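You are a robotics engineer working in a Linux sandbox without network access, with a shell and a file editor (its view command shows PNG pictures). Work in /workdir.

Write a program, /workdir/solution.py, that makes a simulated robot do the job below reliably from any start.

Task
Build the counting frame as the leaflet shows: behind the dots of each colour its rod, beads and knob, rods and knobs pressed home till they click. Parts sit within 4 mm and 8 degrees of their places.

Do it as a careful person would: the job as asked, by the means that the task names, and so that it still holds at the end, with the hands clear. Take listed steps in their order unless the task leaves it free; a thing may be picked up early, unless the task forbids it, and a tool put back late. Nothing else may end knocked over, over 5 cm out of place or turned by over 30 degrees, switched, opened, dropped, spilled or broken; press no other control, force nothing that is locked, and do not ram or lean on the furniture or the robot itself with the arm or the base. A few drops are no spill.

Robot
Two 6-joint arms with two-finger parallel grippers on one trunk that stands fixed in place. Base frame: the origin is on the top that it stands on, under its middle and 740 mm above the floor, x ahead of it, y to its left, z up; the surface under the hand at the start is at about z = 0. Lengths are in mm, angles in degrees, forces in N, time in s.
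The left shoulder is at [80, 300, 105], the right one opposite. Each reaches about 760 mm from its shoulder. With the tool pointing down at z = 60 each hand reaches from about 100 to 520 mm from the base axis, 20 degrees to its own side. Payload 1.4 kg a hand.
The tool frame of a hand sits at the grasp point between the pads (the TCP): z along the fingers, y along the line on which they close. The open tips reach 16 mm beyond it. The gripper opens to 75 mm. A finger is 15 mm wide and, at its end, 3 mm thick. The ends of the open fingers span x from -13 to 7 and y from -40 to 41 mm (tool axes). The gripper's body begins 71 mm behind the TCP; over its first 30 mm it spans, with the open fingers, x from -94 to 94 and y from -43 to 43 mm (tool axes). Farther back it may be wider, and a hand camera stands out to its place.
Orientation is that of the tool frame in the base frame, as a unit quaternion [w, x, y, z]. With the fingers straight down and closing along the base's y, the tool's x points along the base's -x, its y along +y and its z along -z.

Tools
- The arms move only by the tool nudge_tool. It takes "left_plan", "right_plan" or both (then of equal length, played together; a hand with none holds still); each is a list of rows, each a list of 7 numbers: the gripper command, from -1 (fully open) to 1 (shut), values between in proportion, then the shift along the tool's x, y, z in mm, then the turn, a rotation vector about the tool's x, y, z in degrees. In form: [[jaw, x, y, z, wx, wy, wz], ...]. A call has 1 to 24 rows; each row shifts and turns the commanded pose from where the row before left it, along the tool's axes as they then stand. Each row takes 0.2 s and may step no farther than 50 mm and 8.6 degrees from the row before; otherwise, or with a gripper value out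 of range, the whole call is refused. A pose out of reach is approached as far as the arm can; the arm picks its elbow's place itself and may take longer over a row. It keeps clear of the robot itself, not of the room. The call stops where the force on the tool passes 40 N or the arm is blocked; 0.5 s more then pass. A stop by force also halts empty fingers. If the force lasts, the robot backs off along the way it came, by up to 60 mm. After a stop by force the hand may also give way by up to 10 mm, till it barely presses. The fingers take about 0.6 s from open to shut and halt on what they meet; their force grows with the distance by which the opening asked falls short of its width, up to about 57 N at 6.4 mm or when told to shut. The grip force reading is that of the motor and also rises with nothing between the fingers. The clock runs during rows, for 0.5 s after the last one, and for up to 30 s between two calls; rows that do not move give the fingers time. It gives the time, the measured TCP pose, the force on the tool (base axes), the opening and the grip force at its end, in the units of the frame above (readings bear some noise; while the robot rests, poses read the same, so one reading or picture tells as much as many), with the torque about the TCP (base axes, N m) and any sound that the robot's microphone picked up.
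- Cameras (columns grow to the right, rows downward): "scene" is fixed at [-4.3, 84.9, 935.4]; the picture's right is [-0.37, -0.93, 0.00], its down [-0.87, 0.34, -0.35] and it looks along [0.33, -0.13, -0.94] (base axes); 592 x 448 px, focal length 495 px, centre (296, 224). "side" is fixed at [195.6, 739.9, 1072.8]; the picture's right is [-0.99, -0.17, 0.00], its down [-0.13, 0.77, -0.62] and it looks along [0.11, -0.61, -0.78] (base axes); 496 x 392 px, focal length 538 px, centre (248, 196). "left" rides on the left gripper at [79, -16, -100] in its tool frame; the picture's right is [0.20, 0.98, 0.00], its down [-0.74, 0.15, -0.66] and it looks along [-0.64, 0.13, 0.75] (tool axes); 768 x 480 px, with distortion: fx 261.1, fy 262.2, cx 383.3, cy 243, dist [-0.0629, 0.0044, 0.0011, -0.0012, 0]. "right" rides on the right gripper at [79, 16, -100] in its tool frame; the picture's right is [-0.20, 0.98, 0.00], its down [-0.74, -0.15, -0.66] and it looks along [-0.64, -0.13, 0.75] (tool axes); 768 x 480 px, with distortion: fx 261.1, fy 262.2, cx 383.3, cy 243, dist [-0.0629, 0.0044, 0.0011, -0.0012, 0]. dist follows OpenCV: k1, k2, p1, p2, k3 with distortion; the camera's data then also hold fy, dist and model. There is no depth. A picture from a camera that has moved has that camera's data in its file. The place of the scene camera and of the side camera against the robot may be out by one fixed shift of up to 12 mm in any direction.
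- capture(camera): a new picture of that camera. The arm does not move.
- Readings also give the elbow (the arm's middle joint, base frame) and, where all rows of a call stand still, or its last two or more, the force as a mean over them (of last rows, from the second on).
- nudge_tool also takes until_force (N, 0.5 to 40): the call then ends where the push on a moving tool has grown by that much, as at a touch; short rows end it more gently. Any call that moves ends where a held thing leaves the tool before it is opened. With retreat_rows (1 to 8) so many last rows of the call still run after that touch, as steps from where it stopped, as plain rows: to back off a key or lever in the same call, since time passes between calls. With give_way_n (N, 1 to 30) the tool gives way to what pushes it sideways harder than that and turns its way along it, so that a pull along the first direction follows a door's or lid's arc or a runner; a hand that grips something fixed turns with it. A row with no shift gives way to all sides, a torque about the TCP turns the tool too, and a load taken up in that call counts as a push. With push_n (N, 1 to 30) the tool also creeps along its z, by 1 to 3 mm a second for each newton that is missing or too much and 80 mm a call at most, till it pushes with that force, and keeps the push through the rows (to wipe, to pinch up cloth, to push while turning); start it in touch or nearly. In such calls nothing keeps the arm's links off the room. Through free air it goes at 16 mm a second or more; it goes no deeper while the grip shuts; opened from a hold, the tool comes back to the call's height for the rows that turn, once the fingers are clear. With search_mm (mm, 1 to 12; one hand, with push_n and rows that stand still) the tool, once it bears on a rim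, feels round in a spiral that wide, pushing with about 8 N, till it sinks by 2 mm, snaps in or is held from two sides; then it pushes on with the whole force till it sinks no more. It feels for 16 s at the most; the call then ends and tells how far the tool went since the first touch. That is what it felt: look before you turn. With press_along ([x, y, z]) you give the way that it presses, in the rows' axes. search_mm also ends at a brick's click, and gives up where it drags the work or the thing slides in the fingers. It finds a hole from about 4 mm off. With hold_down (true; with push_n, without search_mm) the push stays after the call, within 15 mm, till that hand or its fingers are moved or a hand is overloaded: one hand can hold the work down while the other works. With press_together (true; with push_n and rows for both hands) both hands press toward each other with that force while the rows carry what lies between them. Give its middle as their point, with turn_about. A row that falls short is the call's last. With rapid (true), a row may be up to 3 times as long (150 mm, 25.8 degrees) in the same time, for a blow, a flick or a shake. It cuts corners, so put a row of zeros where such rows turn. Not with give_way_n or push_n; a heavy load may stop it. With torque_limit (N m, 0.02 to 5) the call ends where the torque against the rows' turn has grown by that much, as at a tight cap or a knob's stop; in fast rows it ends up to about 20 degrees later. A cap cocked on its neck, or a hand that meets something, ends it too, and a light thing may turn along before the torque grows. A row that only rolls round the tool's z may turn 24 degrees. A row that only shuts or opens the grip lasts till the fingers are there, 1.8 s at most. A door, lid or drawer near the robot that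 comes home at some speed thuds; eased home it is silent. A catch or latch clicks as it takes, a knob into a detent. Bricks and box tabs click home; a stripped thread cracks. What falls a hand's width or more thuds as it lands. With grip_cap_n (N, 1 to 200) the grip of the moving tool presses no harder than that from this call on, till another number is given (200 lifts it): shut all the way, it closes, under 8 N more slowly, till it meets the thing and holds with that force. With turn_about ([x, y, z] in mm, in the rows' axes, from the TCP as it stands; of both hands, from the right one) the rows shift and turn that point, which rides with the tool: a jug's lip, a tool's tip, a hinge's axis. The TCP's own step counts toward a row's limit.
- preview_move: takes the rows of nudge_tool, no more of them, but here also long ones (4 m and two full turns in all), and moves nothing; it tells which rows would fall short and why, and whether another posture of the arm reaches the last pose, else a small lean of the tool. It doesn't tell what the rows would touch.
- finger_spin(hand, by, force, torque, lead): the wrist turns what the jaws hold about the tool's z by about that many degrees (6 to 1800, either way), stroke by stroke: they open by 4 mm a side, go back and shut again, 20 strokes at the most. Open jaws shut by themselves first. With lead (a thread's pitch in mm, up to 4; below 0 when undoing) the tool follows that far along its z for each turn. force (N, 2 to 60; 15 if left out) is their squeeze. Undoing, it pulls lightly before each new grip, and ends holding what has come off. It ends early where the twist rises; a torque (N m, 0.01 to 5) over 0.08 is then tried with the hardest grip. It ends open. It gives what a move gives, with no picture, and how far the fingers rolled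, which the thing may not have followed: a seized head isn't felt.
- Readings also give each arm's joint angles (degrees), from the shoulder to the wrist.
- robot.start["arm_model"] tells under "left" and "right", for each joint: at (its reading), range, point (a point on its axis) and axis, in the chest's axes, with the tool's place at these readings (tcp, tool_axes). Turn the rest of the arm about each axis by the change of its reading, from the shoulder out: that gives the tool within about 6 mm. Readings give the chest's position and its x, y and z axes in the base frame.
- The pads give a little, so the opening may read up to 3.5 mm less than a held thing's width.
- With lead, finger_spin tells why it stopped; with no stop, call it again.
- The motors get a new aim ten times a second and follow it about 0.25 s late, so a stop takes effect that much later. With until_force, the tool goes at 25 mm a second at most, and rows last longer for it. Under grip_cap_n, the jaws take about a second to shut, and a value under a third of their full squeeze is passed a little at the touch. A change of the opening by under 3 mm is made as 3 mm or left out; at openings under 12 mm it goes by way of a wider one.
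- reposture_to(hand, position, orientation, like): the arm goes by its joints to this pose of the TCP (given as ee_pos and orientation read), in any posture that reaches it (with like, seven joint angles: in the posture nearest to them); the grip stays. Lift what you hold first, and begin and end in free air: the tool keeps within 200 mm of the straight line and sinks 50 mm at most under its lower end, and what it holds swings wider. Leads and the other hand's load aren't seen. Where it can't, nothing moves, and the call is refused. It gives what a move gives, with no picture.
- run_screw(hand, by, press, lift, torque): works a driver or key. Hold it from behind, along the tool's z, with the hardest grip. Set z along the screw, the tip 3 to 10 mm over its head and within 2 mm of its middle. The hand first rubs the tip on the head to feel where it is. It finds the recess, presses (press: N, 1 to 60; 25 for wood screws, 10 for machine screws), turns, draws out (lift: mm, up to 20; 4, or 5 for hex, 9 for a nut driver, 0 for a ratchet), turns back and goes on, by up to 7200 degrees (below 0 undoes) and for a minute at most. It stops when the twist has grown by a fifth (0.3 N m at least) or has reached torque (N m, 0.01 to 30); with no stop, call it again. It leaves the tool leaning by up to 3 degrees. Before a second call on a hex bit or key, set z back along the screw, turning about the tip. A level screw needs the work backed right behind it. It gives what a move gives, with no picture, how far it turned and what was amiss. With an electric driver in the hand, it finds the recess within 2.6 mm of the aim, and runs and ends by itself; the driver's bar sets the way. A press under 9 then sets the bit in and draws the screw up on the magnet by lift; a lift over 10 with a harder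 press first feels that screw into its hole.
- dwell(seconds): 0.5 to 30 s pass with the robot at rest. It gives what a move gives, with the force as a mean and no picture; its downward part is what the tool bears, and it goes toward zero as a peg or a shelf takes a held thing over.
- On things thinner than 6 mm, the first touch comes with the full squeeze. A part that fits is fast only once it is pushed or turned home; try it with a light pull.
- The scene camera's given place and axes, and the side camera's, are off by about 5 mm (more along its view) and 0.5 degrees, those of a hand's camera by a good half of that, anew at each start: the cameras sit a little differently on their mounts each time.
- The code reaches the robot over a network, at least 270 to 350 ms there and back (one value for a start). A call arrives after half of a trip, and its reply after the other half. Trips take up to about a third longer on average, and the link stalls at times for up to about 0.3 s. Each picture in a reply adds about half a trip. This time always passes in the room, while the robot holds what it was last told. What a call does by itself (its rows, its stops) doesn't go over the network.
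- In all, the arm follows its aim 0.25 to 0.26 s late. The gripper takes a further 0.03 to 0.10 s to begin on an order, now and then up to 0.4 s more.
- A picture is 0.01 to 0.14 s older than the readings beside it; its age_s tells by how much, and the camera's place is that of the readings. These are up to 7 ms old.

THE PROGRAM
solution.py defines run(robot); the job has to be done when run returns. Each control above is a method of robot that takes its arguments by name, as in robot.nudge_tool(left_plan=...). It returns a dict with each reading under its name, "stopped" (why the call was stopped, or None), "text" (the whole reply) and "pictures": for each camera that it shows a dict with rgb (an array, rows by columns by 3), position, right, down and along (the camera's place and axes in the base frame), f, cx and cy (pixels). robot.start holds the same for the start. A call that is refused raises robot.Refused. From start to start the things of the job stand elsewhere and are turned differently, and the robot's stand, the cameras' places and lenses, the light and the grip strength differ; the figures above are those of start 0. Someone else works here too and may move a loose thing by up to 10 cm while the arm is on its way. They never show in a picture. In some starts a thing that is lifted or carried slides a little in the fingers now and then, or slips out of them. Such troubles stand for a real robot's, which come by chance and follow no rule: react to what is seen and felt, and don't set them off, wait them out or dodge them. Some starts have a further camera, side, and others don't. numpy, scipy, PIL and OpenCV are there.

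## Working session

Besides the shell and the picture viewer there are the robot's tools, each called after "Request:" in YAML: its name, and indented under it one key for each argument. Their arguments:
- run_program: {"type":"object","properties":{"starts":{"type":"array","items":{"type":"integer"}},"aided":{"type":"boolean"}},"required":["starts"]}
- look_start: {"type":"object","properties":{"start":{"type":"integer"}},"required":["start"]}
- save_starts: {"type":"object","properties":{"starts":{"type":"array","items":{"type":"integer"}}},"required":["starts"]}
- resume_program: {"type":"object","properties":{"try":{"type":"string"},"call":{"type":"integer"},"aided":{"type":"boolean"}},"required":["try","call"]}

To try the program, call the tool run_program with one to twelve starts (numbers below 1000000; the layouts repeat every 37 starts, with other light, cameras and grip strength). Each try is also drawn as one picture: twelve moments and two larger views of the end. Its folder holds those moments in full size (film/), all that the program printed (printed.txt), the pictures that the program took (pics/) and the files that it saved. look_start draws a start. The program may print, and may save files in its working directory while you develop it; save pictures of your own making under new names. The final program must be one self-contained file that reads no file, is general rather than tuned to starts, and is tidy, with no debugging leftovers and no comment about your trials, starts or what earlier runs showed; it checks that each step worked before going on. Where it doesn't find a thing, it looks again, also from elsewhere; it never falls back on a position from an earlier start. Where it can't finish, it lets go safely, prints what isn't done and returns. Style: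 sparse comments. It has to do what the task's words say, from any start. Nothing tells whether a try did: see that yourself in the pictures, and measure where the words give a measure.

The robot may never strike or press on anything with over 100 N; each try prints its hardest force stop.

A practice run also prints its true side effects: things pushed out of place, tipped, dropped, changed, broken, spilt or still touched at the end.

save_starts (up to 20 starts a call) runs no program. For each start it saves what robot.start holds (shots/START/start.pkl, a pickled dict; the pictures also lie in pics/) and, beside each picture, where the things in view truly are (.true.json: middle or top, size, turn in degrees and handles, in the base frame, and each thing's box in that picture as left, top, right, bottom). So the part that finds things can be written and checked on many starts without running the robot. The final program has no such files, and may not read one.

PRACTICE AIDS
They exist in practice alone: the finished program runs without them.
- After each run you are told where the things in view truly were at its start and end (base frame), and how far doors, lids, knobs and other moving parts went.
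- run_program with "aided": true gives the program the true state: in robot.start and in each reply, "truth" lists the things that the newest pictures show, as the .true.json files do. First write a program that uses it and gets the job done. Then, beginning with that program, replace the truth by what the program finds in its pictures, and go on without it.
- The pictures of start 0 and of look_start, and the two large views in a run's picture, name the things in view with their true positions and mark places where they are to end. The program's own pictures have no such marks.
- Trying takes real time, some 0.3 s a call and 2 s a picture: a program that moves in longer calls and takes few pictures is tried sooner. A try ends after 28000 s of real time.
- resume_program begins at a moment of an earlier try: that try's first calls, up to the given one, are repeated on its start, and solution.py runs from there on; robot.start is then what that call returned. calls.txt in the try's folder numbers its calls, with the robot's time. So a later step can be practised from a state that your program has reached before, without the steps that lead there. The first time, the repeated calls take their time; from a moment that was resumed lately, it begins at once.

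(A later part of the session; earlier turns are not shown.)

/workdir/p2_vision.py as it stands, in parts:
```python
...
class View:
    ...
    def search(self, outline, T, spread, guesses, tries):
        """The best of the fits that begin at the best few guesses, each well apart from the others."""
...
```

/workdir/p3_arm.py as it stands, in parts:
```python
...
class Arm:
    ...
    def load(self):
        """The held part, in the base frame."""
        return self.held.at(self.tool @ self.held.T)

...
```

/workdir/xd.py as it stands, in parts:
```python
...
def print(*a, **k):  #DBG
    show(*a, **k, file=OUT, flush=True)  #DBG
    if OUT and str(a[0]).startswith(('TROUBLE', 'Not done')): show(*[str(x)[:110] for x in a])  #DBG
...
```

Request:
run_program:
  starts: [1,2,3,5,7,8,13,18,29,34]
  aided: true

```text
start 1: the program ran to its end; ended at 1792 s after 596 calls; force stops 0; side effects: count bead green1 is still touched; count bead green3 is still touched; picture: runs/025_start1/film.png
truly, at the start (base frame, mm): counting frame base middle [303.0, -15.0, 18.0], turned 178.0 degrees; red dough bead middle [402.0, 251.0, 22.0], turned 81.0 degrees; yellow dough bead middle [241.0, -227.0, 22.0], turned 150.0 degrees; yellow dough bead middle [257.0, 271.0, 22.0], turned -91.0 degrees; green dough bead middle [329.0, 258.0, 22.0], turned 175.0 degrees; green dough bead middle [476.0, 238.0, 22.0], turned -44.0 degrees; green dough bead middle [263.0, -303.0, 22.0], turned 119.0 degrees; blue dough bead middle [240.0, 190.0, 22.0], turned -138.0 degrees; blue dough bead middle [317.0, 176.0, 22.0], turned 3.0 degrees; blue dough bead middle [460.0, 157.0, 22.0], turned 144.0 degrees; blue dough bead middle [388.0, 169.0, 22.0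], turned -75.0 degrees; red rod middle [463.0, -240.0, 43.0], turned -77.0 degrees; red knob middle [333.0, -287.0, 20.0], turned -77.0 degrees; yellow rod middle [441.0, -146.0, 60.0], turned -77.0 degrees; yellow knob middle [380.0, -194.0, 20.0], turned -77.0 degrees; green rod middle [474.0, -287.0, 77.0], turned -77.0 degrees
truly, at the end (base frame, mm): counting frame base middle [303.0, -15.0, 18.0], turned 178.0 degrees; red dough bead middle [408.0, -26.0, 53.0], turned 62.0 degrees; yellow dough bead middle [337.0, -24.0, 53.0], turned 163.0 degrees; yellow dough bead middle [338.0, -23.0, 87.0], turned -131.0 degrees; green dough bead middle [331.0, 287.0, 22.0], turned -160.0 degrees; green dough bead middle [168.0, 289.0, 23.0], turned -111.0 degrees; green dough bead middle [282.0, -307.0, 443.0], turned 109.0 degrees; blue dough bead middle [240.0, 190.0, 22.0], turned -138.0 degrees; blue dough bead middle [317.0, 176.0, 22.0], turned 3.0 degrees; blue dough bead middle [460.0, 158.0, 22.0], turned 144.0 degrees; blue dough bead middle [388.0, 169.0, 22.0], turned -75.0 degrees; red rod middle [408.0, -26.0, 52.0], turned -55.0 degrees; red knob middle [333.0, -287.0, 20.0], turned -76.0 degrees; yellow rod middle [338.0, -23.0, 69.0], turned -67.0 degrees; yellow knob middle [380.0, -193.0, 20.0], turned -76.0 degrees; green rod middle [268.0, -21.0, 86.0], turned 12.0 degrees
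TROUBLE the left arm was stopped: stopped in row 3 (left hand): the held thing left the tool; the commanded pose is no 978.9 97
TROUBLE the left arm was stopped: stopped in row 2 (left hand): the held thing left the tool; the commanded pose is no 1252.2 125
TROUBLE the right arm was stopped: stopped in row 2 (right hand): the held thing left the tool; the commanded pose is  1519.2 153
TROUBLE the left arm was stopped: stopped in row 2 (left hand): the held thing left the tool; the commanded pose is no 1791.9 182
Not done the left arm was stopped: stopped in row 2 (left hand): the held thing left the tool; the commanded pose is no

start 2: the program ran to its end; ended at 1363 s after 454 calls; force stops 0; side effects: count bead red1 is still touched; picture: runs/025_start2/film.png
truly, at the start (base frame, mm): counting frame base middle [263.0, -59.0, 18.0], turned 164.0 degrees; red dough bead middle [370.0, 247.0, 22.0], turned 86.0 degrees; yellow dough bead middle [264.0, -256.0, 22.0], turned 130.0 degrees; yellow dough bead middle [224.0, 254.0, 22.0], turned -86.0 degrees; green dough bead middle [297.0, 247.0, 22.0], turned -180.0 degrees; green dough bead middle [445.0, 239.0, 22.0], turned -39.0 degrees; green dough bead middle [259.0, -335.0, 22.0], turned 99.0 degrees; blue dough bead middle [214.0, 172.0, 22.0], turned -133.0 degrees; blue dough bead middle [292.0, 164.0, 22.0], turned 8.0 degrees; blue dough bead middle [436.0, 158.0, 22.0], turned 149.0 degrees; blue dough bead middle [363.0, 164.0, 22.0], turned -70.0 degrees; red rod middle [468.0, -344.0, 43.0], turned -97.0 degrees; red knob middle [330.0, -344.0, 20.0], turned -97.0 degrees; yellow rod middle [479.0, -249.0, 60.0], turned -97.0 degrees; yellow knob middle [406.0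, -273.0, 20.0], turned -97.0 degrees; green rod middle [462.0, -392.0, 77.0], turned -97.0 degrees
truly, at the end (base frame, mm): counting frame base middle [263.0, -59.0, 18.0], turned 164.0 degrees; red dough bead middle [327.0, 290.0, 438.0], turned 18.0 degrees; yellow dough bead middle [263.0, -256.0, 22.0], turned 130.0 degrees; yellow dough bead middle [224.0, 254.0, 22.0], turned -86.0 degrees; green dough bead middle [297.0, 247.0, 22.0], turned -180.0 degrees; green dough bead middle [445.0, 239.0, 22.0], turned -39.0 degrees; green dough bead middle [258.0, -334.0, 22.0], turned 99.0 degrees; blue dough bead middle [214.0, 172.0, 22.0], turned -133.0 degrees; blue dough bead middle [292.0, 164.0, 22.0], turned 8.0 degrees; blue dough bead middle [436.0, 158.0, 22.0], turned 149.0 degrees; blue dough bead middle [363.0, 164.0, 22.0], turned -70.0 degrees; red rod middle [362.0, -94.0, 52.0], turned -59.0 degrees; red knob middle [329.0, -344.0, 20.0], turned -97.0 degrees; yellow rod middle [295.0, -75.0, 69.0], turned -66.0 degrees; yellow knob middle [405.0, -272.0, 20.0], turned -97.0 degrees; green rod middle [227.0, -56.0, 86.0], turned 34.0 degrees
TROUBLE the left arm was stopped: stopped in row 2 (left hand): the held thing left the tool; the commanded pose is no 707.4 56
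TROUBLE no red bead is to be seen 916.5 81
TROUBLE no red bead is to be seen 1135.6 106
TROUBLE no red bead is to be seen 1362.3 131
Not done no red bead is to be seen

start 3: the simulator could not run this start; take another

start 5: the program ran to its end; ended at 1324 s after 434 calls; force stops 0; side effects: count bead red1 is still touched; picture: runs/025_start5/film.png
truly, at the start (base frame, mm): counting frame base middle [363.0, -207.0, 18.0], turned 10.0 degrees; red dough bead middle [346.0, 58.0, 22.0], turned 79.0 degrees; yellow dough bead middle [137.0, -481.0, 22.0], turned 150.0 degrees; yellow dough bead middle [202.0, 84.0, 22.0], turned -93.0 degrees; green dough bead middle [274.0, 68.0, 22.0], turned 173.0 degrees; green dough bead middle [419.0, 41.0, 22.0], turned -46.0 degrees; green dough bead middle [159.0, -556.0, 22.0], turned 119.0 degrees; blue dough bead middle [182.0, 3.0, 22.0], turned -140.0 degrees; blue dough bead middle [258.0, -14.0, 22.0], turned 1.0 degrees; blue dough bead middle [400.0, -38.0, 22.0], turned 142.0 degrees; blue dough bead middle [328.0, -23.0, 22.0], turned -77.0 degrees; red rod middle [359.0, -495.0, 43.0], turned -77.0 degrees; red knob middle [229.0, -541.0, 20.0], turned -77.0 degrees; yellow rod middle [337.0, -401.0, 60.0], turned -77.0 degrees; yellow knob middle [276.0, -448.0, 20.0], turned -77.0 degrees; green rod middle [370.0, -541.0, 77.0], turned -77.0 degrees
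truly, at the end (base frame, mm): counting frame base middle [363.0, -207.0, 18.0], turned 10.0 degrees; red dough bead middle [425.0, -481.0, 172.0], turned 136.0 degrees; yellow dough bead middle [137.0, -481.0, 22.0], turned 150.0 degrees; yellow dough bead middle [202.0, 84.0, 22.0], turned -93.0 degrees; green dough bead middle [274.0, 68.0, 22.0], turned 173.0 degrees; green dough bead middle [419.0, 41.0, 22.0], turned -46.0 degrees; green dough bead middle [159.0, -556.0, 22.0], turned 119.0 degrees; blue dough bead middle [182.0, 3.0, 22.0], turned -140.0 degrees; blue dough bead middle [258.0, -14.0, 22.0], turned 1.0 degrees; blue dough bead middle [400.0, -38.0, 22.0], turned 142.0 degrees; blue dough bead middle [328.0, -23.0, 22.0], turned -77.0 degrees; red rod middle [258.0, -218.0, 52.0], turned -26.0 degrees; red knob middle [229.0, -541.0, 20.0], turned -77.0 degrees; yellow rod middle [327.0, -206.0, 69.0], turned -46.0 degrees; yellow knob middle [276.0, -448.0, 20.0], turned -77.0 degrees; green rod middle [396.0, -194.0, 86.0], turned -27.0 degrees
TROUBLE the right arm was stopped: stopped in row 2 (right hand): the held thing left the tool; the commanded pose is  652.2 51
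TROUBLE no red bead is to be seen 883.0 76
TROUBLE no red bead is to be seen 1093.6 101
TROUBLE no red bead is to be seen 1323.6 126
Not done no red bead is to be seen

start 7: the simulator could not run this start; take another

start 8: the program ran to its end; ended at 1018 s after 340 calls; force stops 0; side effects: count bead yellow2 is still touched; picture: runs/025_start8/film.png
truly, at the start (base frame, mm): counting frame base middle [314.0, -32.0, 18.0], turned 37.0 degrees; red dough bead middle [381.0, 278.0, 22.0], turned 85.0 degrees; yellow dough bead middle [203.0, -272.0, 22.0], turned 144.0 degrees; yellow dough bead middle [235.0, 288.0, 22.0], turned -87.0 degrees; green dough bead middle [308.0, 280.0, 22.0], turned 179.0 degrees; green dough bead middle [455.0, 269.0, 22.0], turned -40.0 degrees; green dough bead middle [217.0, -349.0, 22.0], turned 113.0 degrees; blue dough bead middle [224.0, 206.0, 22.0], turned -134.0 degrees; blue dough bead middle [302.0, 197.0, 22.0], turned 7.0 degrees; blue dough bead middle [445.0, 188.0, 22.0], turned 148.0 degrees; blue dough bead middle [372.0, 196.0, 22.0], turned -71.0 degrees; red rod middle [422.0, -309.0, 43.0], turned -83.0 degrees; red knob middle [288.0, -342.0, 20.0], turned -83.0 degrees; yellow rod middle [410.0, -214.0, 60.0], turned -83.0 degrees; yellow knob middle [345.0, -254.0, 20.0], turned -83.0 degrees; green rod middle [428.0, -357.0, 77.0], turned -83.0 degrees
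truly, at the end (base frame, mm): counting frame base middle [314.0, -32.0, 18.0], turned 37.0 degrees; red dough bead middle [226.0, -89.0, 53.0], turned -16.0 degrees; yellow dough bead middle [203.0, -272.0, 22.0], turned 144.0 degrees; yellow dough bead middle [294.0, 315.0, 202.0], turned 169.0 degrees; green dough bead middle [308.0, 280.0, 22.0], turned 179.0 degrees; green dough bead middle [455.0, 269.0, 22.0], turned -40.0 degrees; green dough bead middle [217.0, -349.0, 22.0], turned 113.0 degrees; blue dough bead middle [224.0, 206.0, 22.0], turned -134.0 degrees; blue dough bead middle [302.0, 197.0, 22.0], turned 7.0 degrees; blue dough bead middle [445.0, 188.0, 22.0], turned 148.0 degrees; blue dough bead middle [372.0, 196.0, 22.0], turned -71.0 degrees; red knob middle [288.0, -342.0, 20.0], turned -83.0 degrees; yellow rod middle [281.0, -48.0, 69.0], turned -54.0 degrees; yellow knob middle [345.0, -254.0, 20.0], turned -83.0 degrees; green rod middle [337.0, -6.0, 86.0], turned -34.0 degrees; green knob middle [281.0, -265.0, 20.0], turned -83.0 degrees
TROUBLE the left arm was stopped: stopped in row 4 (left hand): the held thing left the tool; the commanded pose is no 775.0 63
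TROUBLE the left arm was stopped: stopped in row 2 (left hand): the held thing left the tool; the commanded pose is no 879.0 77
TROUBLE the left arm was stopped: stopped in row 5 (left hand): the held thing left the tool; the commanded pose is no 999.3 88
TROUBLE the left arm was stopped: stopped in row 2 (left hand): the held thing left the tool; the commanded pose is no 1017.7 91
Not done the left arm was stopped: stopped in row 2 (left hand): the held thing left the tool; the commanded pose is no

start 13: the program did not end by itself; ended at 1137 s after 379 calls; force stops 0; side effects: count bead red1 is still touched; picture: runs/025_start13/film.png
truly, at the start (base frame, mm): counting frame base middle [408.0, -38.0, 18.0], turned -63.0 degrees; red dough bead middle [325.0, 289.0, 22.0], turned 91.0 degrees; yellow dough bead middle [222.0, -272.0, 22.0], turned 136.0 degrees; yellow dough bead middle [179.0, 285.0, 22.0], turned -81.0 degrees; green dough bead middle [253.0, 284.0, 22.0], turned -175.0 degrees; green dough bead middle [400.0, 288.0, 22.0], turned -34.0 degrees; green dough bead middle [225.0, -350.0, 22.0], turned 105.0 degrees; blue dough bead middle [176.0, 202.0, 22.0], turned -128.0 degrees; blue dough bead middle [254.0, 201.0, 22.0], turned 13.0 degrees; blue dough bead middle [398.0, 206.0, 22.0], turned 154.0 degrees; blue dough bead middle [325.0, 206.0, 22.0], turned -65.0 degrees; red rod middle [434.0, -338.0, 43.0], turned -91.0 degrees; red knob middle [297.0, -352.0, 20.0], turned -91.0 degrees; yellow rod middle [435.0, -242.0, 60.0], turned -91.0 degrees; yellow knob middle [365.0, -273.0, 20.0], turned -91.0 degrees; green rod middle [433.0, -386.0, 77.0], turned -91.0 degrees
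truly, at the end (base frame, mm): counting frame base middle [408.0, -38.0, 18.0], turned -63.0 degrees; red dough bead middle [320.0, 294.0, 444.0], turned 89.0 degrees; yellow dough bead middle [222.0, -272.0, 22.0], turned 136.0 degrees; yellow dough bead middle [179.0, 285.0, 22.0], turned -81.0 degrees; green dough bead middle [253.0, 284.0, 22.0], turned -175.0 degrees; green dough bead middle [400.0, 288.0, 22.0], turned -34.0 degrees; green dough bead middle [225.0, -350.0, 22.0], turned 105.0 degrees; blue dough bead middle [176.0, 202.0, 22.0], turned -128.0 degrees; blue dough bead middle [254.0, 201.0, 22.0], turned 13.0 degrees; blue dough bead middle [398.0, 206.0, 22.0], turned 154.0 degrees; blue dough bead middle [325.0, 206.0, 22.0], turned -65.0 degrees; red rod middle [367.0, 59.0, 52.0], turned -41.0 degrees; red knob middle [297.0, -352.0, 20.0], turned -91.0 degrees; yellow rod middle [399.0, -3.0, 69.0], turned -71.0 degrees; yellow knob middle [365.0, -273.0, 20.0], turned -91.0 degrees; green rod middle [430.0, -66.0, 86.0], turned -7.0 degrees
TROUBLE the left arm was stopped: stopped in row 2 (left hand): the held thing left the tool; the commanded pose is no 712.9 54
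TROUBLE no red bead is to be seen 931.3 79

start 18: the program ran to its end; ended at 1468 s after 469 calls; force stops 0; side effects: count bead red1 is still touched; picture: runs/025_start18/film.png
truly, at the start (base frame, mm): counting frame base middle [329.0, -18.0, 18.0], turned -17.0 degrees; red dough bead middle [401.0, 262.0, 22.0], turned 90.0 degrees; yellow dough bead middle [189.0, -221.0, 22.0], turned 139.0 degrees; yellow dough bead middle [254.0, 259.0, 22.0], turned -82.0 degrees; green dough bead middle [328.0, 257.0, 22.0], turned -176.0 degrees; green dough bead middle [476.0, 260.0, 22.0], turned -35.0 degrees; green dough bead middle [195.0, -299.0, 22.0], turned 108.0 degrees; blue dough bead middle [250.0, 177.0, 22.0], turned -129.0 degrees; blue dough bead middle [329.0, 174.0, 22.0], turned 12.0 degrees; blue dough bead middle [473.0, 178.0, 22.0], turned 153.0 degrees; blue dough bead middle [399.0, 179.0, 22.0], turned -66.0 degrees; red rod middle [404.0, -279.0, 43.0], turned -88.0 degrees; red knob middle [267.0, -299.0, 20.0], turned -89.0 degrees; yellow rod middle [401.0, -184.0, 60.0], turned -89.0 degrees; yellow knob middle [332.0, -217.0, 20.0], turned -89.0 degrees; green rod middle [405.0, -327.0, 77.0], turned -89.0 degrees
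truly, at the end (base frame, mm): counting frame base middle [329.0, -18.0, 18.0], turned -17.0 degrees; red dough bead middle [280.0, 313.0, 445.0], turned 98.0 degrees; yellow dough bead middle [189.0, -221.0, 22.0], turned 139.0 degrees; yellow dough bead middle [254.0, 259.0, 22.0], turned -82.0 degrees; green dough bead middle [328.0, 257.0, 22.0], turned -176.0 degrees; green dough bead middle [476.0, 260.0, 22.0], turned -35.0 degrees; green dough bead middle [195.0, -299.0, 22.0], turned 108.0 degrees; blue dough bead middle [250.0, 177.0, 22.0], turned -129.0 degrees; blue dough bead middle [329.0, 174.0, 22.0], turned 12.0 degrees; blue dough bead middle [473.0, 178.0, 22.0], turned 153.0 degrees; blue dough bead middle [399.0, 179.0, 22.0], turned -66.0 degrees; red rod middle [230.0, 19.0, 52.0], turned -29.0 degrees; red knob middle [267.0, -299.0, 20.0], turned -89.0 degrees; yellow rod middle [297.0, -2.0, 69.0], turned 1.0 degrees; yellow knob middle [313.0, -254.0, 20.0], turned -89.0 degrees; green rod middle [364.0, -22.0, 86.0], turned -8.0 degrees
TROUBLE the left arm was stopped: stopped in row 2 (left hand): the held thing left the tool; the commanded pose is no 796.4 68
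TROUBLE no red bead is to be seen 1024.4 93
TROUBLE no red bead is to be seen 1237.0 118
TROUBLE no red bead is to be seen 1466.9 143
Not done no red bead is to be seen

start 29: the program ran to its end; ended at 1459 s after 482 calls; force stops 0; side effects: count bead red1 is still touched; picture: runs/025_start29/film.png
truly, at the start (base frame, mm): counting frame base middle [396.0, -29.0, 18.0], turned 99.0 degrees; red dough bead middle [415.0, 289.0, 22.0], turned 90.0 degrees; yellow dough bead middle [254.0, -265.0, 22.0], turned 136.0 degrees; yellow dough bead middle [268.0, 287.0, 22.0], turned -82.0 degrees; green dough bead middle [342.0, 285.0, 22.0], turned -176.0 degrees; green dough bead middle [490.0, 286.0, 22.0], turned -35.0 degrees; green dough bead middle [256.0, -344.0, 22.0], turned 105.0 degrees; blue dough bead middle [264.0, 204.0, 22.0], turned -129.0 degrees; blue dough bead middle [343.0, 202.0, 22.0], turned 12.0 degrees; blue dough bead middle [487.0, 205.0, 22.0], turned 153.0 degrees; blue dough bead middle [413.0, 206.0, 22.0], turned -66.0 degrees; red rod middle [465.0, -334.0, 43.0], turned -91.0 degrees; red knob middle [328.0, -347.0, 20.0], turned -91.0 degrees; yellow rod middle [467.0, -238.0, 60.0], turned -91.0 degrees; yellow knob middle [396.0, -268.0, 20.0], turned -91.0 degrees; green knob middle [331.0, -270.0, 20.0], turned -91.0 degrees
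truly, at the end (base frame, mm): counting frame base middle [396.0, -29.0, 18.0], turned 99.0 degrees; red dough bead middle [312.0, 298.0, 441.0], turned 81.0 degrees; yellow dough bead middle [253.0, -265.0, 22.0], turned 136.0 degrees; yellow dough bead middle [268.0, 287.0, 22.0], turned -82.0 degrees; green dough bead middle [342.0, 285.0, 22.0], turned -176.0 degrees; green dough bead middle [490.0, 286.0, 22.0], turned -35.0 degrees; green dough bead middle [256.0, -344.0, 22.0], turned 105.0 degrees; blue dough bead middle [264.0, 204.0, 22.0], turned -129.0 degrees; blue dough bead middle [343.0, 202.0, 22.0], turned 12.0 degrees; blue dough bead middle [487.0, 205.0, 22.0], turned 153.0 degrees; blue dough bead middle [413.0, 206.0, 22.0], turned -66.0 degrees; red rod middle [406.0, -134.0, 52.0], turned -61.0 degrees; red knob middle [327.0, -347.0, 20.0], turned -91.0 degrees; yellow rod middle [395.0, -65.0, 69.0], turned -91.0 degrees; yellow knob middle [396.0, -268.0, 20.0], turned -91.0 degrees; green rod middle [384.0, 4.0, 86.0], turned 8.0 degrees
TROUBLE the blue rod is not in its place 481.0 30
TROUBLE the left arm was stopped: stopped in row 2 (left hand): the held thing left the tool; the commanded pose is no 818.1 70
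TROUBLE no red bead is to be seen 1025.0 95
TROUBLE no red bead is to be seen 1226.7 120
TROUBLE no red bead is to be seen 1458.0 145
Not done no red bead is to be seen

start 34: the program ran to its end; ended at 817 s after 288 calls; force stops 0; side effects: count bead yellow1 is still touched; picture: runs/025_start34/film.png
truly, at the start (base frame, mm): counting frame base middle [214.0, -143.0, 18.0], turned -19.0 degrees; red dough bead middle [294.0, 162.0, 22.0], turned 105.0 degrees; yellow dough bead middle [186.0, -354.0, 22.0], turned 144.0 degrees; yellow dough bead middle [153.0, 123.0, 22.0], turned -67.0 degrees; green dough bead middle [225.0, 140.0, 22.0], turned -161.0 degrees; green dough bead middle [367.0, 179.0, 22.0], turned -20.0 degrees; green dough bead middle [200.0, -432.0, 22.0], turned 113.0 degrees; blue dough bead middle [170.0, 42.0, 22.0], turned -114.0 degrees; blue dough bead middle [246.0, 60.0, 22.0], turned 27.0 degrees; blue dough bead middle [385.0, 99.0, 22.0], turned 168.0 degrees; blue dough bead middle [313.0, 82.0, 22.0], turned -51.0 degrees; red rod middle [405.0, -390.0, 43.0], turned -83.0 degrees; red knob middle [272.0, -424.0, 20.0], turned -83.0 degrees; yellow rod middle [393.0, -295.0, 60.0], turned -83.0 degrees; yellow knob middle [328.0, -336.0, 20.0], turned -83.0 degrees; green rod middle [412.0, -438.0, 77.0], turned -83.0 degrees
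truly, at the end (base frame, mm): counting frame base middle [214.0, -143.0, 18.0], turned -19.0 degrees; red dough bead middle [116.0, -102.0, 53.0], turned -6.0 degrees; yellow dough bead middle [328.0, -330.0, 395.0], turned -143.0 degrees; yellow dough bead middle [153.0, 123.0, 22.0], turned -67.0 degrees; green dough bead middle [225.0, 140.0, 22.0], turned -161.0 degrees; green dough bead middle [367.0, 179.0, 22.0], turned -20.0 degrees; green dough bead middle [200.0, -432.0, 22.0], turned 113.0 degrees; blue dough bead middle [170.0, 42.0, 22.0], turned -114.0 degrees; blue dough bead middle [246.0, 60.0, 22.0], turned 27.0 degrees; blue dough bead middle [385.0, 99.0, 22.0], turned 168.0 degrees; blue dough bead middle [313.0, 82.0, 22.0], turned -51.0 degrees; red rod middle [117.0, -102.0, 52.0], turned -4.0 degrees; red knob middle [272.0, -424.0, 20.0], turned -83.0 degrees; yellow rod middle [183.0, -125.0, 69.0], turned 48.0 degrees; yellow knob middle [328.0, -336.0, 20.0], turned -83.0 degrees; green rod middle [249.0, -147.0, 86.0], turned 8.0 degrees
TROUBLE the right arm was stopped: stopped in row 3 (right hand): the held thing left the tool; the commanded pose is  730.8 58
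TROUBLE the right arm was stopped: stopped in row 14 (right hand): the held thing left the tool; the commanded pose is 740.0 58
TROUBLE the right arm was stopped: stopped in row 5 (right hand): the held thing left the tool; the commanded pose is  809.0 67
TROUBLE the right arm was stopped: stopped in row 3 (right hand): the held thing left the tool; the commanded pose is  816.6 67
Not done the right arm was stopped: stopped in row 3 (right hand): the held thing left the tool; the commanded pose is
```

```bash
cd /workdir; cat > t16.py <<'E'
import pickle,sys,numpy as np,glob
run,s,t0,t1=int(sys.argv[1]),int(sys.argv[2]),float(sys.argv[3]),float(sys.argv[4])
for c in pickle.load(open(f'runs/{run:03d}_start{s}/calls.pkl','rb')):
    if t0<=c[0]<=t1: print(c[0],c[1],'cmd',c[2],'w',c[3],'g',c[4],'F',c[5],'p',c[6],[x[:70] for x in c[7]])
E
python3 t16.py 25 2 695 725; echo; python3 t16.py 25 34 715 745;  ls runs/025_start13; tail -5 runs/025_start13/debug.txt | cut -c1-200; tail -3 runs/025_start13/calls.txt | cut -c1-200; cat runs/025_start13/printed.txt | tail -5 | cut -c1-200
```

```text
696.0 left cmd 57.0 w 57.1 g 0.0 F [-0.1, 0.8, 0.6] p [365.7, 212.4, 100.8] []
699.9 left cmd 57.0 w 57.1 g 0.1 F [-0.5, -1.2, 1.4] p [370.3, 237.2, 59.6] []
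703.4 left cmd 57.0 w 57.1 g 0.0 F [0.2, -2.2, 2.8] p [372.1, 241.5, 31.9] []
706.1 left cmd 45.0 w 44.9 g 0.1 F [-1.6, -0.1, 0.8] p [371.3, 241.4, 29.9] []
707.4 left cmd 38.0 w 37.0 g 6.0 F [0.5, -0.3, 1.6] p [371.8, 241.7, 30.0] ['stopped in row 2 (left hand): the held thing left the tool; the comman']
711.3 left cmd 38.0 w 37.0 g 5.7 F [-0.1, 0.2, -2.6] p [364.9, 224.6, 68.7] []
716.9 left cmd 38.0 w 37.0 g 5.5 F [-0.9, -1.0, -5.6] p [362.0, 267.3, 382.0] []
719.8 left cmd 38.0 w 37.0 g 6.0 F [0.8, 0.1, -3.0] p [307.3, 287.9, 473.6] []

715.5 left cmd 53.0 w 52.6 g 0.0 F [-0.3, -1.6, -1.7] p [314.2, 297.4, 443.7] []
720.7 right cmd 57.0 w 56.6 g 0.1 F [1.2, -0.4, 1.1] p [183.2, -341.5, 75.0] []
723.6 right cmd 57.0 w 56.6 g 0.1 F [1.0, 1.0, 1.6] p [184.9, -344.3, 51.6] []
727.0 right cmd 57.0 w 56.6 g 0.1 F [0.6, 2.4, 1.6] p [187.6, -347.6, 23.5] []
729.5 right cmd 45.0 w 44.6 g 0.0 F [0.3, -0.3, 1.0] p [187.6, -347.9, 22.7] []
730.8 right cmd 38.0 w 38.2 g 3.3 F [-1.1, 0.6, 3.2] p [187.5, -347.8, 22.4] ['stopped in row 3 (right hand): the held thing left the tool; the comma']
736.4 right cmd 38.0 w 38.3 g 3.3 F [-1.7, -0.1, -2.4] p [291.1, -387.3, 130.3] []
740.0 right cmd 38.0 w 38.2 g 3.6 F [0.8, -0.8, -0.2] p [326.3, -326.5, 359.3] ['stopped in row 14 (right hand): the held thing left the tool; the comm']
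743.2 right cmd 38.0 w 38.1 g 3.0 F [-0.7, 1.1, -2.4] p [305.4, -303.7, 426.7] []
calls.txt
debug.txt
film
film.png
pics
printed.txt
solution.py
stock 13 [] rest [('red knob', 0.4), ('yellow knob', 0.4), ('green rod', 0.4), ('red knob', 0.3), ('red rod', 1.0)] [ 378.4 -440.   536.8]
TROUBLE no red bead is to be seen 931.3 79
  board 0 scene 198.0 [ 1.9  0.9 -1.   0.2 -0.2 -1.1]
stock 13 [] rest [('green bead', 0.4), ('red knob', 0.3), ('red rod', 0.3)] [ 378.4 -440.   536.8]
stock 13 [] rest [('green bead', 0.8), ('red knob', 0.3), ('red rod', 0.7)] [ 378.4 -440.   536.8]
377 1129.8 s nudge_tool
378 1130.3 s capture
379 1136.5 s nudge_tool
TROUBLE the left arm was stopped: stopped in row 2 (left hand): the held thing left the tool; the commanded pose is no 712.9 54
TROUBLE no red bead is to be seen 931.3 79
```

```bash
cd /workdir && python3 - <<'E'
import pickle,numpy as np,re
for s in (1,2,5,8,18,29,34):
    C=pickle.load(open(f'runs/025_start{s}/calls.pkl','rb'));o=[];prev=None
    for c in C:
        if c[2] in (45,38) and len(o)<42:
            st=[re.search(r'row \d+',x)[0][4:] for x in c[7] if 'left the' in x]
            o.append('%s%.1f/%.1f%s'%('|' if c[2]==45 else '',c[3],c[4],'*'+st[0] if st else ''))
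    print(s,' '.join(o[:30]))
E
grep -h -E "thread|down|painted|hover|held" runs/025_start1/debug.txt | sed -n 12,40p | cut -c1-120
```

```text
1 |45.0/0.6 38.7/3.6 38.7/4.0 38.7/3.9 38.7/4.2 38.7/4.0 38.7/4.0 38.7/3.1 38.7/4.0 38.7/4.5 |44.8/0.1 38.3/3.1 38.3/3.4 38.3/3.0 38.3/3.0 38.3/2.8 38.3/3.5 38.3/3.2 38.3/3.2 38.3/3.2 |44.7/0.5 38.3/3.7 38.3/3.5 38.3/3.6 38.3/3.6 38.3/4.0 38.3/4.0 38.3/3.6 38.3/4.0 38.3/3.4
2 |44.9/0.1 37.0/6.0*2 37.0/5.7 37.0/5.5 37.0/6.0 37.0/6.0 37.0/6.0 37.0/5.8 37.0/5.8 37.0/5.8 37.0/5.5 37.0/5.9 37.0/5.3 37.0/5.9 37.0/6.0 37.0/6.7 37.0/5.7 37.0/6.1 37.0/5.5 37.0/5.6 37.0/6.0 37.0/5.5 37.0/6.2 37.0/6.1 37.0/5.6 37.0/6.3 37.0/5.8 37.0/5.8 37.0/5.6 37.0/5.6
5 |45.5/0.1 36.0/5.1*2 38.0/3.7 38.0/3.1 38.0/3.1 38.0/3.8 38.0/2.9 38.0/3.4 38.0/3.1 38.0/3.0 38.0/3.7 38.0/3.7 38.0/3.2 38.0/3.2 38.0/3.4 38.0/3.3 38.0/3.4 38.0/3.1 38.0/3.4 38.0/3.9 38.0/3.5 38.0/3.2 38.0/3.3 38.0/3.1 38.0/4.1 38.0/3.0 38.0/3.2 38.0/3.3 38.0/3.3 38.0/3.5
8 |45.1/0.2 38.6/4.2 38.6/3.4 38.6/3.8 38.6/3.7 38.6/3.4 38.6/3.4 38.6/3.5 38.6/3.4 38.6/3.5 38.6/3.6 |44.5/0.8 38.1/3.2*4 38.1/2.9 38.1/2.8 38.1/3.3 38.1/3.1 38.1/3.2 38.1/3.1 38.1/3.2 38.1/2.8 38.1/2.8 38.1/3.2 38.1/2.8 38.1/3.7 38.1/3.2 38.1/3.0*2 38.1/2.8 38.1/3.4 38.1/2.8
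18 |44.9/0.1 37.0/5.5*2 37.0/6.0 37.0/6.2 37.0/5.4 37.0/5.5 37.0/6.1 37.0/6.2 37.0/6.5 37.0/6.0 37.0/5.7 37.0/6.1 37.0/5.7 37.0/5.6 37.0/5.9 37.0/5.2 37.0/5.9 37.0/6.1 37.0/4.9 37.0/5.1 37.0/5.8 37.0/5.5 37.0/5.3 37.0/5.7 37.0/5.1 37.0/5.6 37.0/5.5 37.0/5.6 37.0/5.6 37.0/5.8
29 |45.0/0.1 37.6/3.9*2 37.6/4.3 37.6/3.8 37.6/4.1 37.6/3.5 37.6/3.8 37.6/3.9 37.6/3.9 37.6/3.9 37.6/4.2 37.4/4.1 37.6/3.9 37.6/3.8 37.6/3.7 37.6/4.3 37.4/3.9 37.6/3.6 37.6/3.7 37.4/3.6 37.6/3.5 37.6/3.7 37.4/4.0 37.6/3.8 37.6/3.8 37.4/4.0 37.6/4.1 37.6/3.9 37.4/3.7 37.6/4.1
34 |45.0/0.0 38.4/2.0 38.4/2.6 38.4/2.3 38.4/2.6 38.4/2.1 38.4/2.3 38.4/2.2 38.7/3.4 |44.6/0.0 38.2/3.3*3 38.3/3.3 38.2/3.6*14 38.1/3.0 38.1/3.0 38.1/1.9 38.1/3.3 38.1/2.8 38.2/2.8 38.2/2.8*5 38.1/2.4 38.1/3.2*3
  held [ 3.7  1.  -1.8] 5.061760009651513
  hover [ 0.9 -0.2 -1.2]
  hover [-1.1  0.7  0.5]
  held [-1.2  0.1  0.2] 1.1680715171657069e-05
  hover [-0.9 -2.   2.2]
  hover [ 2.  -1.2 -0.5]
  thread [ 1.9 -1.  -9.6]
  down [-0.4 -0.  -1.3] p [424.  -13.4  54.6] F [6.1, -4.9, 3.3] w 38.7 g 4.5
  painted red bead 0.96
  held [-1.2  0.4 -0.3] 8.225882590060989e-06
  hover [-0.8  1.2  0.5]
  hover [ 0.4  0.9 -0.4]
  thread [-1.1  0.4 -7.3]
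  down [-0.1  0.7  0.8] p [353.3 -14.7  62.9] F [3.0, 2.5, 0.9] w 38.3 g 3.2
  painted yellow bead 0.92
  held [ 0.8 -0.   0.3] 3.3544454280419505e-05
  hover [ 0.3 -1.1  1.4]
  hover [ 1.2 -1.2 -1.4]
  thread [-0.4 -0.3 -9.4]
  down [ 1.1 -1.  -1.8] p [357.  -14.3  89.8] F [3.8, -3.8, 0.7] w 38.3 g 3.4
  painted yellow bead 0.96
   !! 978.9 ['stopped in row 3 (left hand): the held thing left the tool; the commanded pose is now the measured one']
TROUBLE the left arm was stopped: stopped in row 3 (left hand): the held thing left the tool; the commanded pose is now 
   !! 1252.2 ['stopped in row 2 (left hand): the held thing left the tool; the commanded pose is now the measured one']
TROUBLE the left arm was stopped: stopped in row 2 (left hand): the held thing left the tool; the commanded pose is now 
   !! 1519.2 ['stopped in row 2 (right hand): the held thing left the tool; the commanded pose is now the measured one']
TROUBLE the right arm was stopped: stopped in row 2 (right hand): the held thing left the tool; the commanded pose is no
   !! 1791.9 ['stopped in row 2 (left hand): the held thing left the tool; the commanded pose is now the measured one']
TROUBLE the left arm was stopped: stopped in row 2 (left hand): the held thing left the tool; the commanded pose is now 
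```

```bash
cd /workdir && awk '$2>700 && $2<709' runs/025_start2/calls.txt; awk '$2>724 && $2<732' runs/025_start34/calls.txt; cat > solution.py <<'E'
def run(robot):
    side = 'left' if robot.start['left_ee_pos'][2] < 60 else 'right'
    def go(ws, **k):
        r = robot.nudge_tool(**{side + '_plan': [[max(-1, min(1, 1 - w / 37.5)), 0, 0, 0, 0, 0, 0] for w in ws]}, **k)
        return '%.1f/%.1f%s' % (r[side + '_grip_width'], r[side + '_grasp_force'], '*' + r['stopped'][14:17] if r['stopped'] else '')
    for name, ws, k in [('direct38', [38] * 5, {}), ('direct37', [37] * 5, {}), ('ramp', [53, 49, 46, 43, 40, 37, 37, 37], {}),
                        ('ramp2', [52, 52, 48, 48, 44, 44, 40.5, 40.5, 37, 37, 37, 37], {}), ('cap', [37] * 8, dict(grip_cap_n=7.5))]:
        out = []
        for i in range(4):
            out += [go(ws, **k), go([ws[-1]] * 3) + ' |']
            go([57] * 5)
        print(name, *out)
E
```

```text
251 700.3 s capture
252 703.4 s nudge_tool
253 703.7 s capture
254 706.1 s nudge_tool
255 707.4 s nudge_tool
259 727.0 s nudge_tool
260 727.3 s capture
261 729.5 s nudge_tool
262 730.8 s nudge_tool
```

Request:
resume_program:
  try: "025_start2"
  call: 253

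```text
start 2: the program ran to its end; ended at 824 s after 60 calls; force stops 0; side effects: count bead red1 broken; picture: runs/026_start2/film.png
truly, at the start (base frame, mm): counting frame base middle [263.0, -59.0, 18.0], turned 164.0 degrees; red dough bead middle [370.0, 247.0, 22.0], turned 86.0 degrees; yellow dough bead middle [264.0, -256.0, 22.0], turned 130.0 degrees; yellow dough bead middle [224.0, 254.0, 22.0], turned -86.0 degrees; green dough bead middle [297.0, 247.0, 22.0], turned -180.0 degrees; green dough bead middle [445.0, 239.0, 22.0], turned -39.0 degrees; green dough bead middle [259.0, -335.0, 22.0], turned 99.0 degrees; blue dough bead middle [214.0, 172.0, 22.0], turned -133.0 degrees; blue dough bead middle [292.0, 164.0, 22.0], turned 8.0 degrees; blue dough bead middle [436.0, 158.0, 22.0], turned 149.0 degrees; blue dough bead middle [363.0, 164.0, 22.0], turned -70.0 degrees; red rod middle [468.0, -344.0, 43.0], turned -97.0 degrees; red knob middle [330.0, -344.0, 20.0], turned -97.0 degrees; yellow rod middle [479.0, -249.0, 60.0], turned -97.0 degrees; yellow knob middle [406.0, -273.0, 20.0], turned -97.0 degrees; green rod middle [462.0, -392.0, 77.0], turned -97.0 degrees
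truly, at the end (base frame, mm): counting frame base middle [263.0, -59.0, 18.0], turned 164.0 degrees; red dough bead middle [371.0, 246.0, 22.0], turned 92.0 degrees; yellow dough bead middle [263.0, -256.0, 22.0], turned 130.0 degrees; yellow dough bead middle [224.0, 254.0, 22.0], turned -86.0 degrees; green dough bead middle [297.0, 247.0, 22.0], turned -180.0 degrees; green dough bead middle [445.0, 239.0, 22.0], turned -39.0 degrees; green dough bead middle [258.0, -334.0, 22.0], turned 99.0 degrees; blue dough bead middle [214.0, 172.0, 22.0], turned -133.0 degrees; blue dough bead middle [292.0, 164.0, 22.0], turned 8.0 degrees; blue dough bead middle [436.0, 158.0, 22.0], turned 149.0 degrees; blue dough bead middle [363.0, 164.0, 22.0], turned -70.0 degrees; red rod middle [362.0, -94.0, 52.0], turned -59.0 degrees; red knob middle [329.0, -344.0, 20.0], turned -97.0 degrees; yellow rod middle [295.0, -75.0, 69.0], turned -66.0 degrees; yellow knob middle [405.0, -272.0, 20.0], turned -97.0 degrees; green rod middle [227.0, -56.0, 86.0], turned 34.0 degrees
direct38 37.0/5.8* 2  37.0/5.9 | 36.3/7.1* 1  36.3/7.3 | 37.3/5.2* 2  37.3/5.0 | 37.0/5.7* 2  37.0/5.6 |
direct37 35.6/6.6* 2  35.6/7.3 | 35.6/7.2* 1  35.6/7.6 | 35.0/8.1* 3  36.3/6.3 | 36.3/5.1* 2  36.3/5.7 |
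ramp 37.3/0.8* 7  37.6/1.4 | 35.3/1.9 35.3/2.1 | 37.0/2.1 37.0/2.3 | 35.3/1.8 35.3/1.5 |
ramp2 35.3/2.0 35.3/1.9 | 35.3/1.5 35.3/1.6 | 35.3/1.4 35.3/1.8 | 35.3/1.7 35.3/1.8 |
cap 38.3/0.2 38.3/0.0 | 37.0/1.4 37.0/1.7 | 35.6/1.9 35.6/1.2 | 35.3/2.5 35.3/1.9 |
```

```bash
cd /workdir && cat > solution.py <<'E'
def run(robot):
    side = 'left' if robot.start['left_ee_pos'][2] < 60 else 'right'
    def go(ws, **k):
        r = robot.nudge_tool(**{side + '_plan': [[max(-1, min(1, 1 - w / 37.5)), 0, 0, 0, 0, 0, 0] for w in ws]}, **k)
        go.w, go.g = r[side + '_grip_width'], r[side + '_grasp_force']
        return '%.1f/%.1f%s' % (go.w, go.g, '*' if r['stopped'] else '')
    for i in range(3):
        print('steps', *[go([w] * 4) for w in (48, 44.6, 41.3, 38, 38)]); go([57] * 5)
    for i in range(3):
        print('two', *[go([w] * 4) for w in (47, 41.2, 38, 38)]); go([57] * 5)
    for cap in (3, 3.5, 4):
        for i in range(2):
            out = [go([0] * 8, grip_cap_n=cap)] + [go([0] * 2) for _ in range(7)]
            w = go.w - 0.5
            print('cap', cap, *out, 'freeze', go([w] * 3, grip_cap_n=200), go([w] * 3)); go([57] * 5)
    print('steps', *[go([w] * 4) for w in (48, 44.6, 41.3, 38, 38)]); go([57] * 5)
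E
```

```text
(no output)
```

Request:
resume_program:
  try: "025_start2"
  call: 253

```text
start 2: the program ran to its end; ended at 880 s after 105 calls; force stops 0; side effects: count bead red1 broken; picture: runs/027_start2/film.png
truly, at the start (base frame, mm): counting frame base middle [263.0, -59.0, 18.0], turned 164.0 degrees; red dough bead middle [370.0, 247.0, 22.0], turned 86.0 degrees; yellow dough bead middle [264.0, -256.0, 22.0], turned 130.0 degrees; yellow dough bead middle [224.0, 254.0, 22.0], turned -86.0 degrees; green dough bead middle [297.0, 247.0, 22.0], turned -180.0 degrees; green dough bead middle [445.0, 239.0, 22.0], turned -39.0 degrees; green dough bead middle [259.0, -335.0, 22.0], turned 99.0 degrees; blue dough bead middle [214.0, 172.0, 22.0], turned -133.0 degrees; blue dough bead middle [292.0, 164.0, 22.0], turned 8.0 degrees; blue dough bead middle [436.0, 158.0, 22.0], turned 149.0 degrees; blue dough bead middle [363.0, 164.0, 22.0], turned -70.0 degrees; red rod middle [468.0, -344.0, 43.0], turned -97.0 degrees; red knob middle [330.0, -344.0, 20.0], turned -97.0 degrees; yellow rod middle [479.0, -249.0, 60.0], turned -97.0 degrees; yellow knob middle [406.0, -273.0, 20.0], turned -97.0 degrees; green rod middle [462.0, -392.0, 77.0], turned -97.0 degrees
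truly, at the end (base frame, mm): counting frame base middle [263.0, -59.0, 18.0], turned 164.0 degrees; red dough bead middle [371.0, 246.0, 22.0], turned 92.0 degrees; yellow dough bead middle [263.0, -256.0, 22.0], turned 130.0 degrees; yellow dough bead middle [224.0, 254.0, 22.0], turned -86.0 degrees; green dough bead middle [297.0, 247.0, 22.0], turned -180.0 degrees; green dough bead middle [445.0, 239.0, 22.0], turned -39.0 degrees; green dough bead middle [258.0, -334.0, 22.0], turned 99.0 degrees; blue dough bead middle [214.0, 172.0, 22.0], turned -133.0 degrees; blue dough bead middle [292.0, 164.0, 22.0], turned 8.0 degrees; blue dough bead middle [436.0, 158.0, 22.0], turned 149.0 degrees; blue dough bead middle [363.0, 164.0, 22.0], turned -70.0 degrees; red rod middle [362.0, -94.0, 52.0], turned -59.0 degrees; red knob middle [329.0, -344.0, 20.0], turned -97.0 degrees; yellow rod middle [295.0, -75.0, 69.0], turned -66.0 degrees; yellow knob middle [405.0, -272.0, 20.0], turned -97.0 degrees; green rod middle [227.0, -56.0, 86.0], turned 34.0 degrees
steps 47.9/0.1 44.9/0.0 41.2/1.0* 36.6/6.8 36.6/6.0
steps 47.5/0.1 44.6/0.1 39.6/2.8* 36.0/7.9* 38.3/1.3
steps 48.5/0.0 44.6/0.0 41.2/0.1 36.3/1.1 36.3/1.9
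two 47.5/0.0 41.2/0.1 36.6/1.5 36.6/1.8
two 46.5/0.0 41.6/0.0 38.0/1.6* 38.0/0.8
two 46.9/0.1 40.9/0.0 36.6/1.4 36.6/1.4
cap 3 32.7/5.6 32.7/5.7 32.7/5.9 32.7/5.5 32.7/5.7 32.7/5.9 32.7/5.6 32.7/5.6 freeze 32.7/6.3 32.7/5.5
cap 3 34.6/3.5 34.6/3.5 34.6/3.1 34.6/3.6 34.6/3.4 34.6/3.5 34.6/3.3 34.6/3.7 freeze 34.6/3.1 34.6/3.0
cap 3.5 32.3/7.0 32.3/6.9 32.3/7.6 32.3/7.1 32.3/7.1 32.3/6.7 32.3/7.2 32.3/6.9 freeze 32.3/7.0 32.3/7.5
cap 3.5 33.3/4.4 33.3/4.7 33.3/4.9 33.3/4.6 33.3/4.4 33.3/4.3 33.3/4.6 33.3/4.3 freeze 33.3/4.4 33.3/4.6
cap 4 32.7/6.3 32.7/5.6 32.7/6.2 32.7/5.8 32.7/6.1 32.7/5.8 32.7/6.0 32.7/6.0 freeze 32.7/5.6 32.7/6.2
cap 4 37.0/3.0 37.0/2.7 37.0/3.2 36.6/2.0 36.6/1.7 36.6/2.7 36.6/2.5 36.6/1.5 freeze 36.3/0.9 36.3/1.5
steps 48.2/0.0 44.2/0.0 41.2/0.0 38.3/0.0 38.3/0.0
```

```bash
cd /workdir && python3 - <<'E'
import pickle,numpy as np,re
for s in (1,2,3,4,5,6,7,8):
    C=pickle.load(open(f'runs/023_start{s}/calls.pkl','rb'));o=[];prev=None;n=0
    for c in C:
        if c[2]==0 and 31<c[3]<44:
            if prev is None: o.append('|')
            if prev is None or abs(c[3]-prev)>.5: o.append('%.1f/%.1f'%(c[3],c[4]))
            else: o.append('.')
            prev=c[3]
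        else: prev=None
    print(s,''.join(x if x=='.' else ' '+x+' ' for x in o)[:700])
E
grep -h "side effects" runs/023_*/printed.txt | cut -c1-200
```

```text
1  |  38.5/4.8 ........ |  37.2/4.6 ........ |  37.9/4.2 ........ |  37.4/5.6 ........ |  37.9/4.7 ......... |  37.8/4.9 ......... |  37.5/5.0 ........ |  37.1/4.3 ......... |  37.7/5.1 ........ |  37.4/5.3 ........
2  |  37.6/5.0 ......... |  36.3/7.9 ........ |  38.6/3.4 ....
3  |  35.2/6.3 ...... 36.4/4.3  |  32.5/3.6  33.1/6.7 ......... 31.3/2.5  33.0/2.3  |  35.5/5.8 ...... 37.6/4.8  |  36.9/4.1 ........ |  37.2/4.2 ....... 34.8/4.5  |  37.0/3.9 ........ |  37.6/3.7 ....... 34.4/6.6 . |  37.0/3.6 ......... |  37.5/4.4 ......... |  35.5/6.4 ........
4  |  35.0/6.3 ........ |  35.4/5.0 ...... 36.3/2.8 . |  37.4/3.4 ....... |  33.2/5.7 ........ 32.3/2.8  |  35.2/6.3 ...... 37.2/3.7 . |  37.4/3.8 ........ |  35.2/5.7 ...... 36.7/2.8 . |  36.3/5.7 ......... |  36.3/5.4 ...... 37.2/3.2 . |  35.4/5.9 .........
5  |  38.0/3.8 ....... |  35.3/5.5 ....... |  37.6/3.6 ...... 35.6/5.0  |  35.0/5.8 ........ |  37.3/4.1 ...... 36.0/4.7 . |  35.0/6.2 ...... 36.0/8.0 . |  37.0/3.8 .....
6  |  34.9/6.3 ....... 37.0/2.8  |  35.3/6.7 ...... 36.3/3.0 . |  35.7/7.0 ........ 36.8/3.7  |  37.2/4.9 ......... |  38.2/3.6 .......... |  37.2/4.7 ....... |  37.2/3.7 ......... |  37.8/3.3 ..... 34.4/9.0  36.1/2.6 . |  37.4/3.6 ........ |  37.6/4.0 ........
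7  |  35.1/6.6 .......... |  38.1/3.8 ......... |  36.3/5.8 ...... 37.8/4.8  |  37.5/4.0 ...... 38.1/6.1  37.5/3.2  |  37.5/3.9 ......... |  35.4/5.0 ...... 36.9/9.0 . |  37.8/3.9 ........ |  35.4/5.2 ...... 36.6/4.2 . |  36.6/3.2 ...... 37.2/2.5 . |  35.4/5.2 ...... 37.5/7.9 .
8  |  38.6/4.5 ........ |  37.0/4.8 ........ |  37.5/3.6 .......... |  35.6/6.1 ....... 34.7/3.8  |  38.4/3.5 ...... 37.0/3.8 . |  38.6/4.0 ......... |  37.2/4.6 ......... |  37.8/5.0 ......... |  37.0/4.6 ......... |  37.5/3.8 ........
```

```bash
cd /workdir && cat > solution.py <<'E'
def run(robot):
    side = 'left' if robot.start['left_ee_pos'][2] < 60 else 'right'
    def go(ws, **k):
        r = robot.nudge_tool(**{side + '_plan': [[max(-1, min(1, 1 - w / 37.5)), 0, 0, 0, 0, 0, 0] for w in ws]}, **k)
        go.w, go.g = r[side + '_grip_width'], r[side + '_grasp_force']
        return '%.1f/%.1f%s' % (go.w, go.g, '*' if r['stopped'] else '')
    for cap in (1.5, 2, 2.5, 3):
        out = []
        for i in range(10):
            out.append(go([0] * 8, grip_cap_n=cap))
            go([55 + i % 4] * 5)
        print('cap', cap, *out)
E
```

```text
(no output)
```

Request:
resume_program:
  try: "025_start2"
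  call: 253

```text
start 2: the program ran to its end; ended at 924 s after 80 calls; force stops 0; side effects: count left is still touched; picture: runs/028_start2/film.png
truly, at the start (base frame, mm): counting frame base middle [263.0, -59.0, 18.0], turned 164.0 degrees; red dough bead middle [370.0, 247.0, 22.0], turned 86.0 degrees; yellow dough bead middle [264.0, -256.0, 22.0], turned 130.0 degrees; yellow dough bead middle [224.0, 254.0, 22.0], turned -86.0 degrees; green dough bead middle [297.0, 247.0, 22.0], turned -180.0 degrees; green dough bead middle [445.0, 239.0, 22.0], turned -39.0 degrees; green dough bead middle [259.0, -335.0, 22.0], turned 99.0 degrees; blue dough bead middle [214.0, 172.0, 22.0], turned -133.0 degrees; blue dough bead middle [292.0, 164.0, 22.0], turned 8.0 degrees; blue dough bead middle [436.0, 158.0, 22.0], turned 149.0 degrees; blue dough bead middle [363.0, 164.0, 22.0], turned -70.0 degrees; red rod middle [468.0, -344.0, 43.0], turned -97.0 degrees; red knob middle [330.0, -344.0, 20.0], turned -97.0 degrees; yellow rod middle [479.0, -249.0, 60.0], turned -97.0 degrees; yellow knob middle [406.0, -273.0, 20.0], turned -97.0 degrees; green rod middle [462.0, -392.0, 77.0], turned -97.0 degrees
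truly, at the end (base frame, mm): counting frame base middle [263.0, -59.0, 18.0], turned 164.0 degrees; red dough bead middle [370.0, 246.0, 22.0], turned 92.0 degrees; yellow dough bead middle [263.0, -256.0, 22.0], turned 130.0 degrees; yellow dough bead middle [224.0, 255.0, 22.0], turned -86.0 degrees; green dough bead middle [297.0, 248.0, 22.0], turned -180.0 degrees; green dough bead middle [445.0, 240.0, 22.0], turned -39.0 degrees; green dough bead middle [258.0, -334.0, 22.0], turned 99.0 degrees; blue dough bead middle [214.0, 172.0, 22.0], turned -133.0 degrees; blue dough bead middle [292.0, 165.0, 22.0], turned 8.0 degrees; blue dough bead middle [436.0, 158.0, 22.0], turned 149.0 degrees; blue dough bead middle [363.0, 164.0, 22.0], turned -70.0 degrees; red rod middle [362.0, -94.0, 52.0], turned -59.0 degrees; red knob middle [329.0, -344.0, 20.0], turned -97.0 degrees; yellow rod middle [295.0, -75.0, 69.0], turned -66.0 degrees; yellow knob middle [405.0, -272.0, 20.0], turned -97.0 degrees; green rod middle [227.0, -56.0, 86.0], turned 34.0 degrees
cap 1.5 41.6/1.4 41.9/1.9 43.2/0.9 44.2/1.3 42.6/1.5 41.9/1.6 43.2/1.1 41.6/1.3 41.9/1.7 42.2/1.4
cap 2 43.6/1.0 42.9/1.0 38.9/3.4 38.3/2.9 40.9/2.4 40.3/1.8 38.0/3.3 38.9/2.8 38.3/2.9 40.9/1.5
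cap 2.5 40.3/1.0 36.0/6.4 38.3/3.0 42.6/1.9 43.6/1.9 40.9/3.1 41.6/2.5 40.9/1.8 42.2/1.6 42.9/2.1
cap 3 37.3/3.9 40.3/2.1 35.3/5.5 40.9/2.6 40.6/2.3 40.6/1.9 37.6/3.8 38.0/2.8 37.0/3.8 37.3/3.5
```

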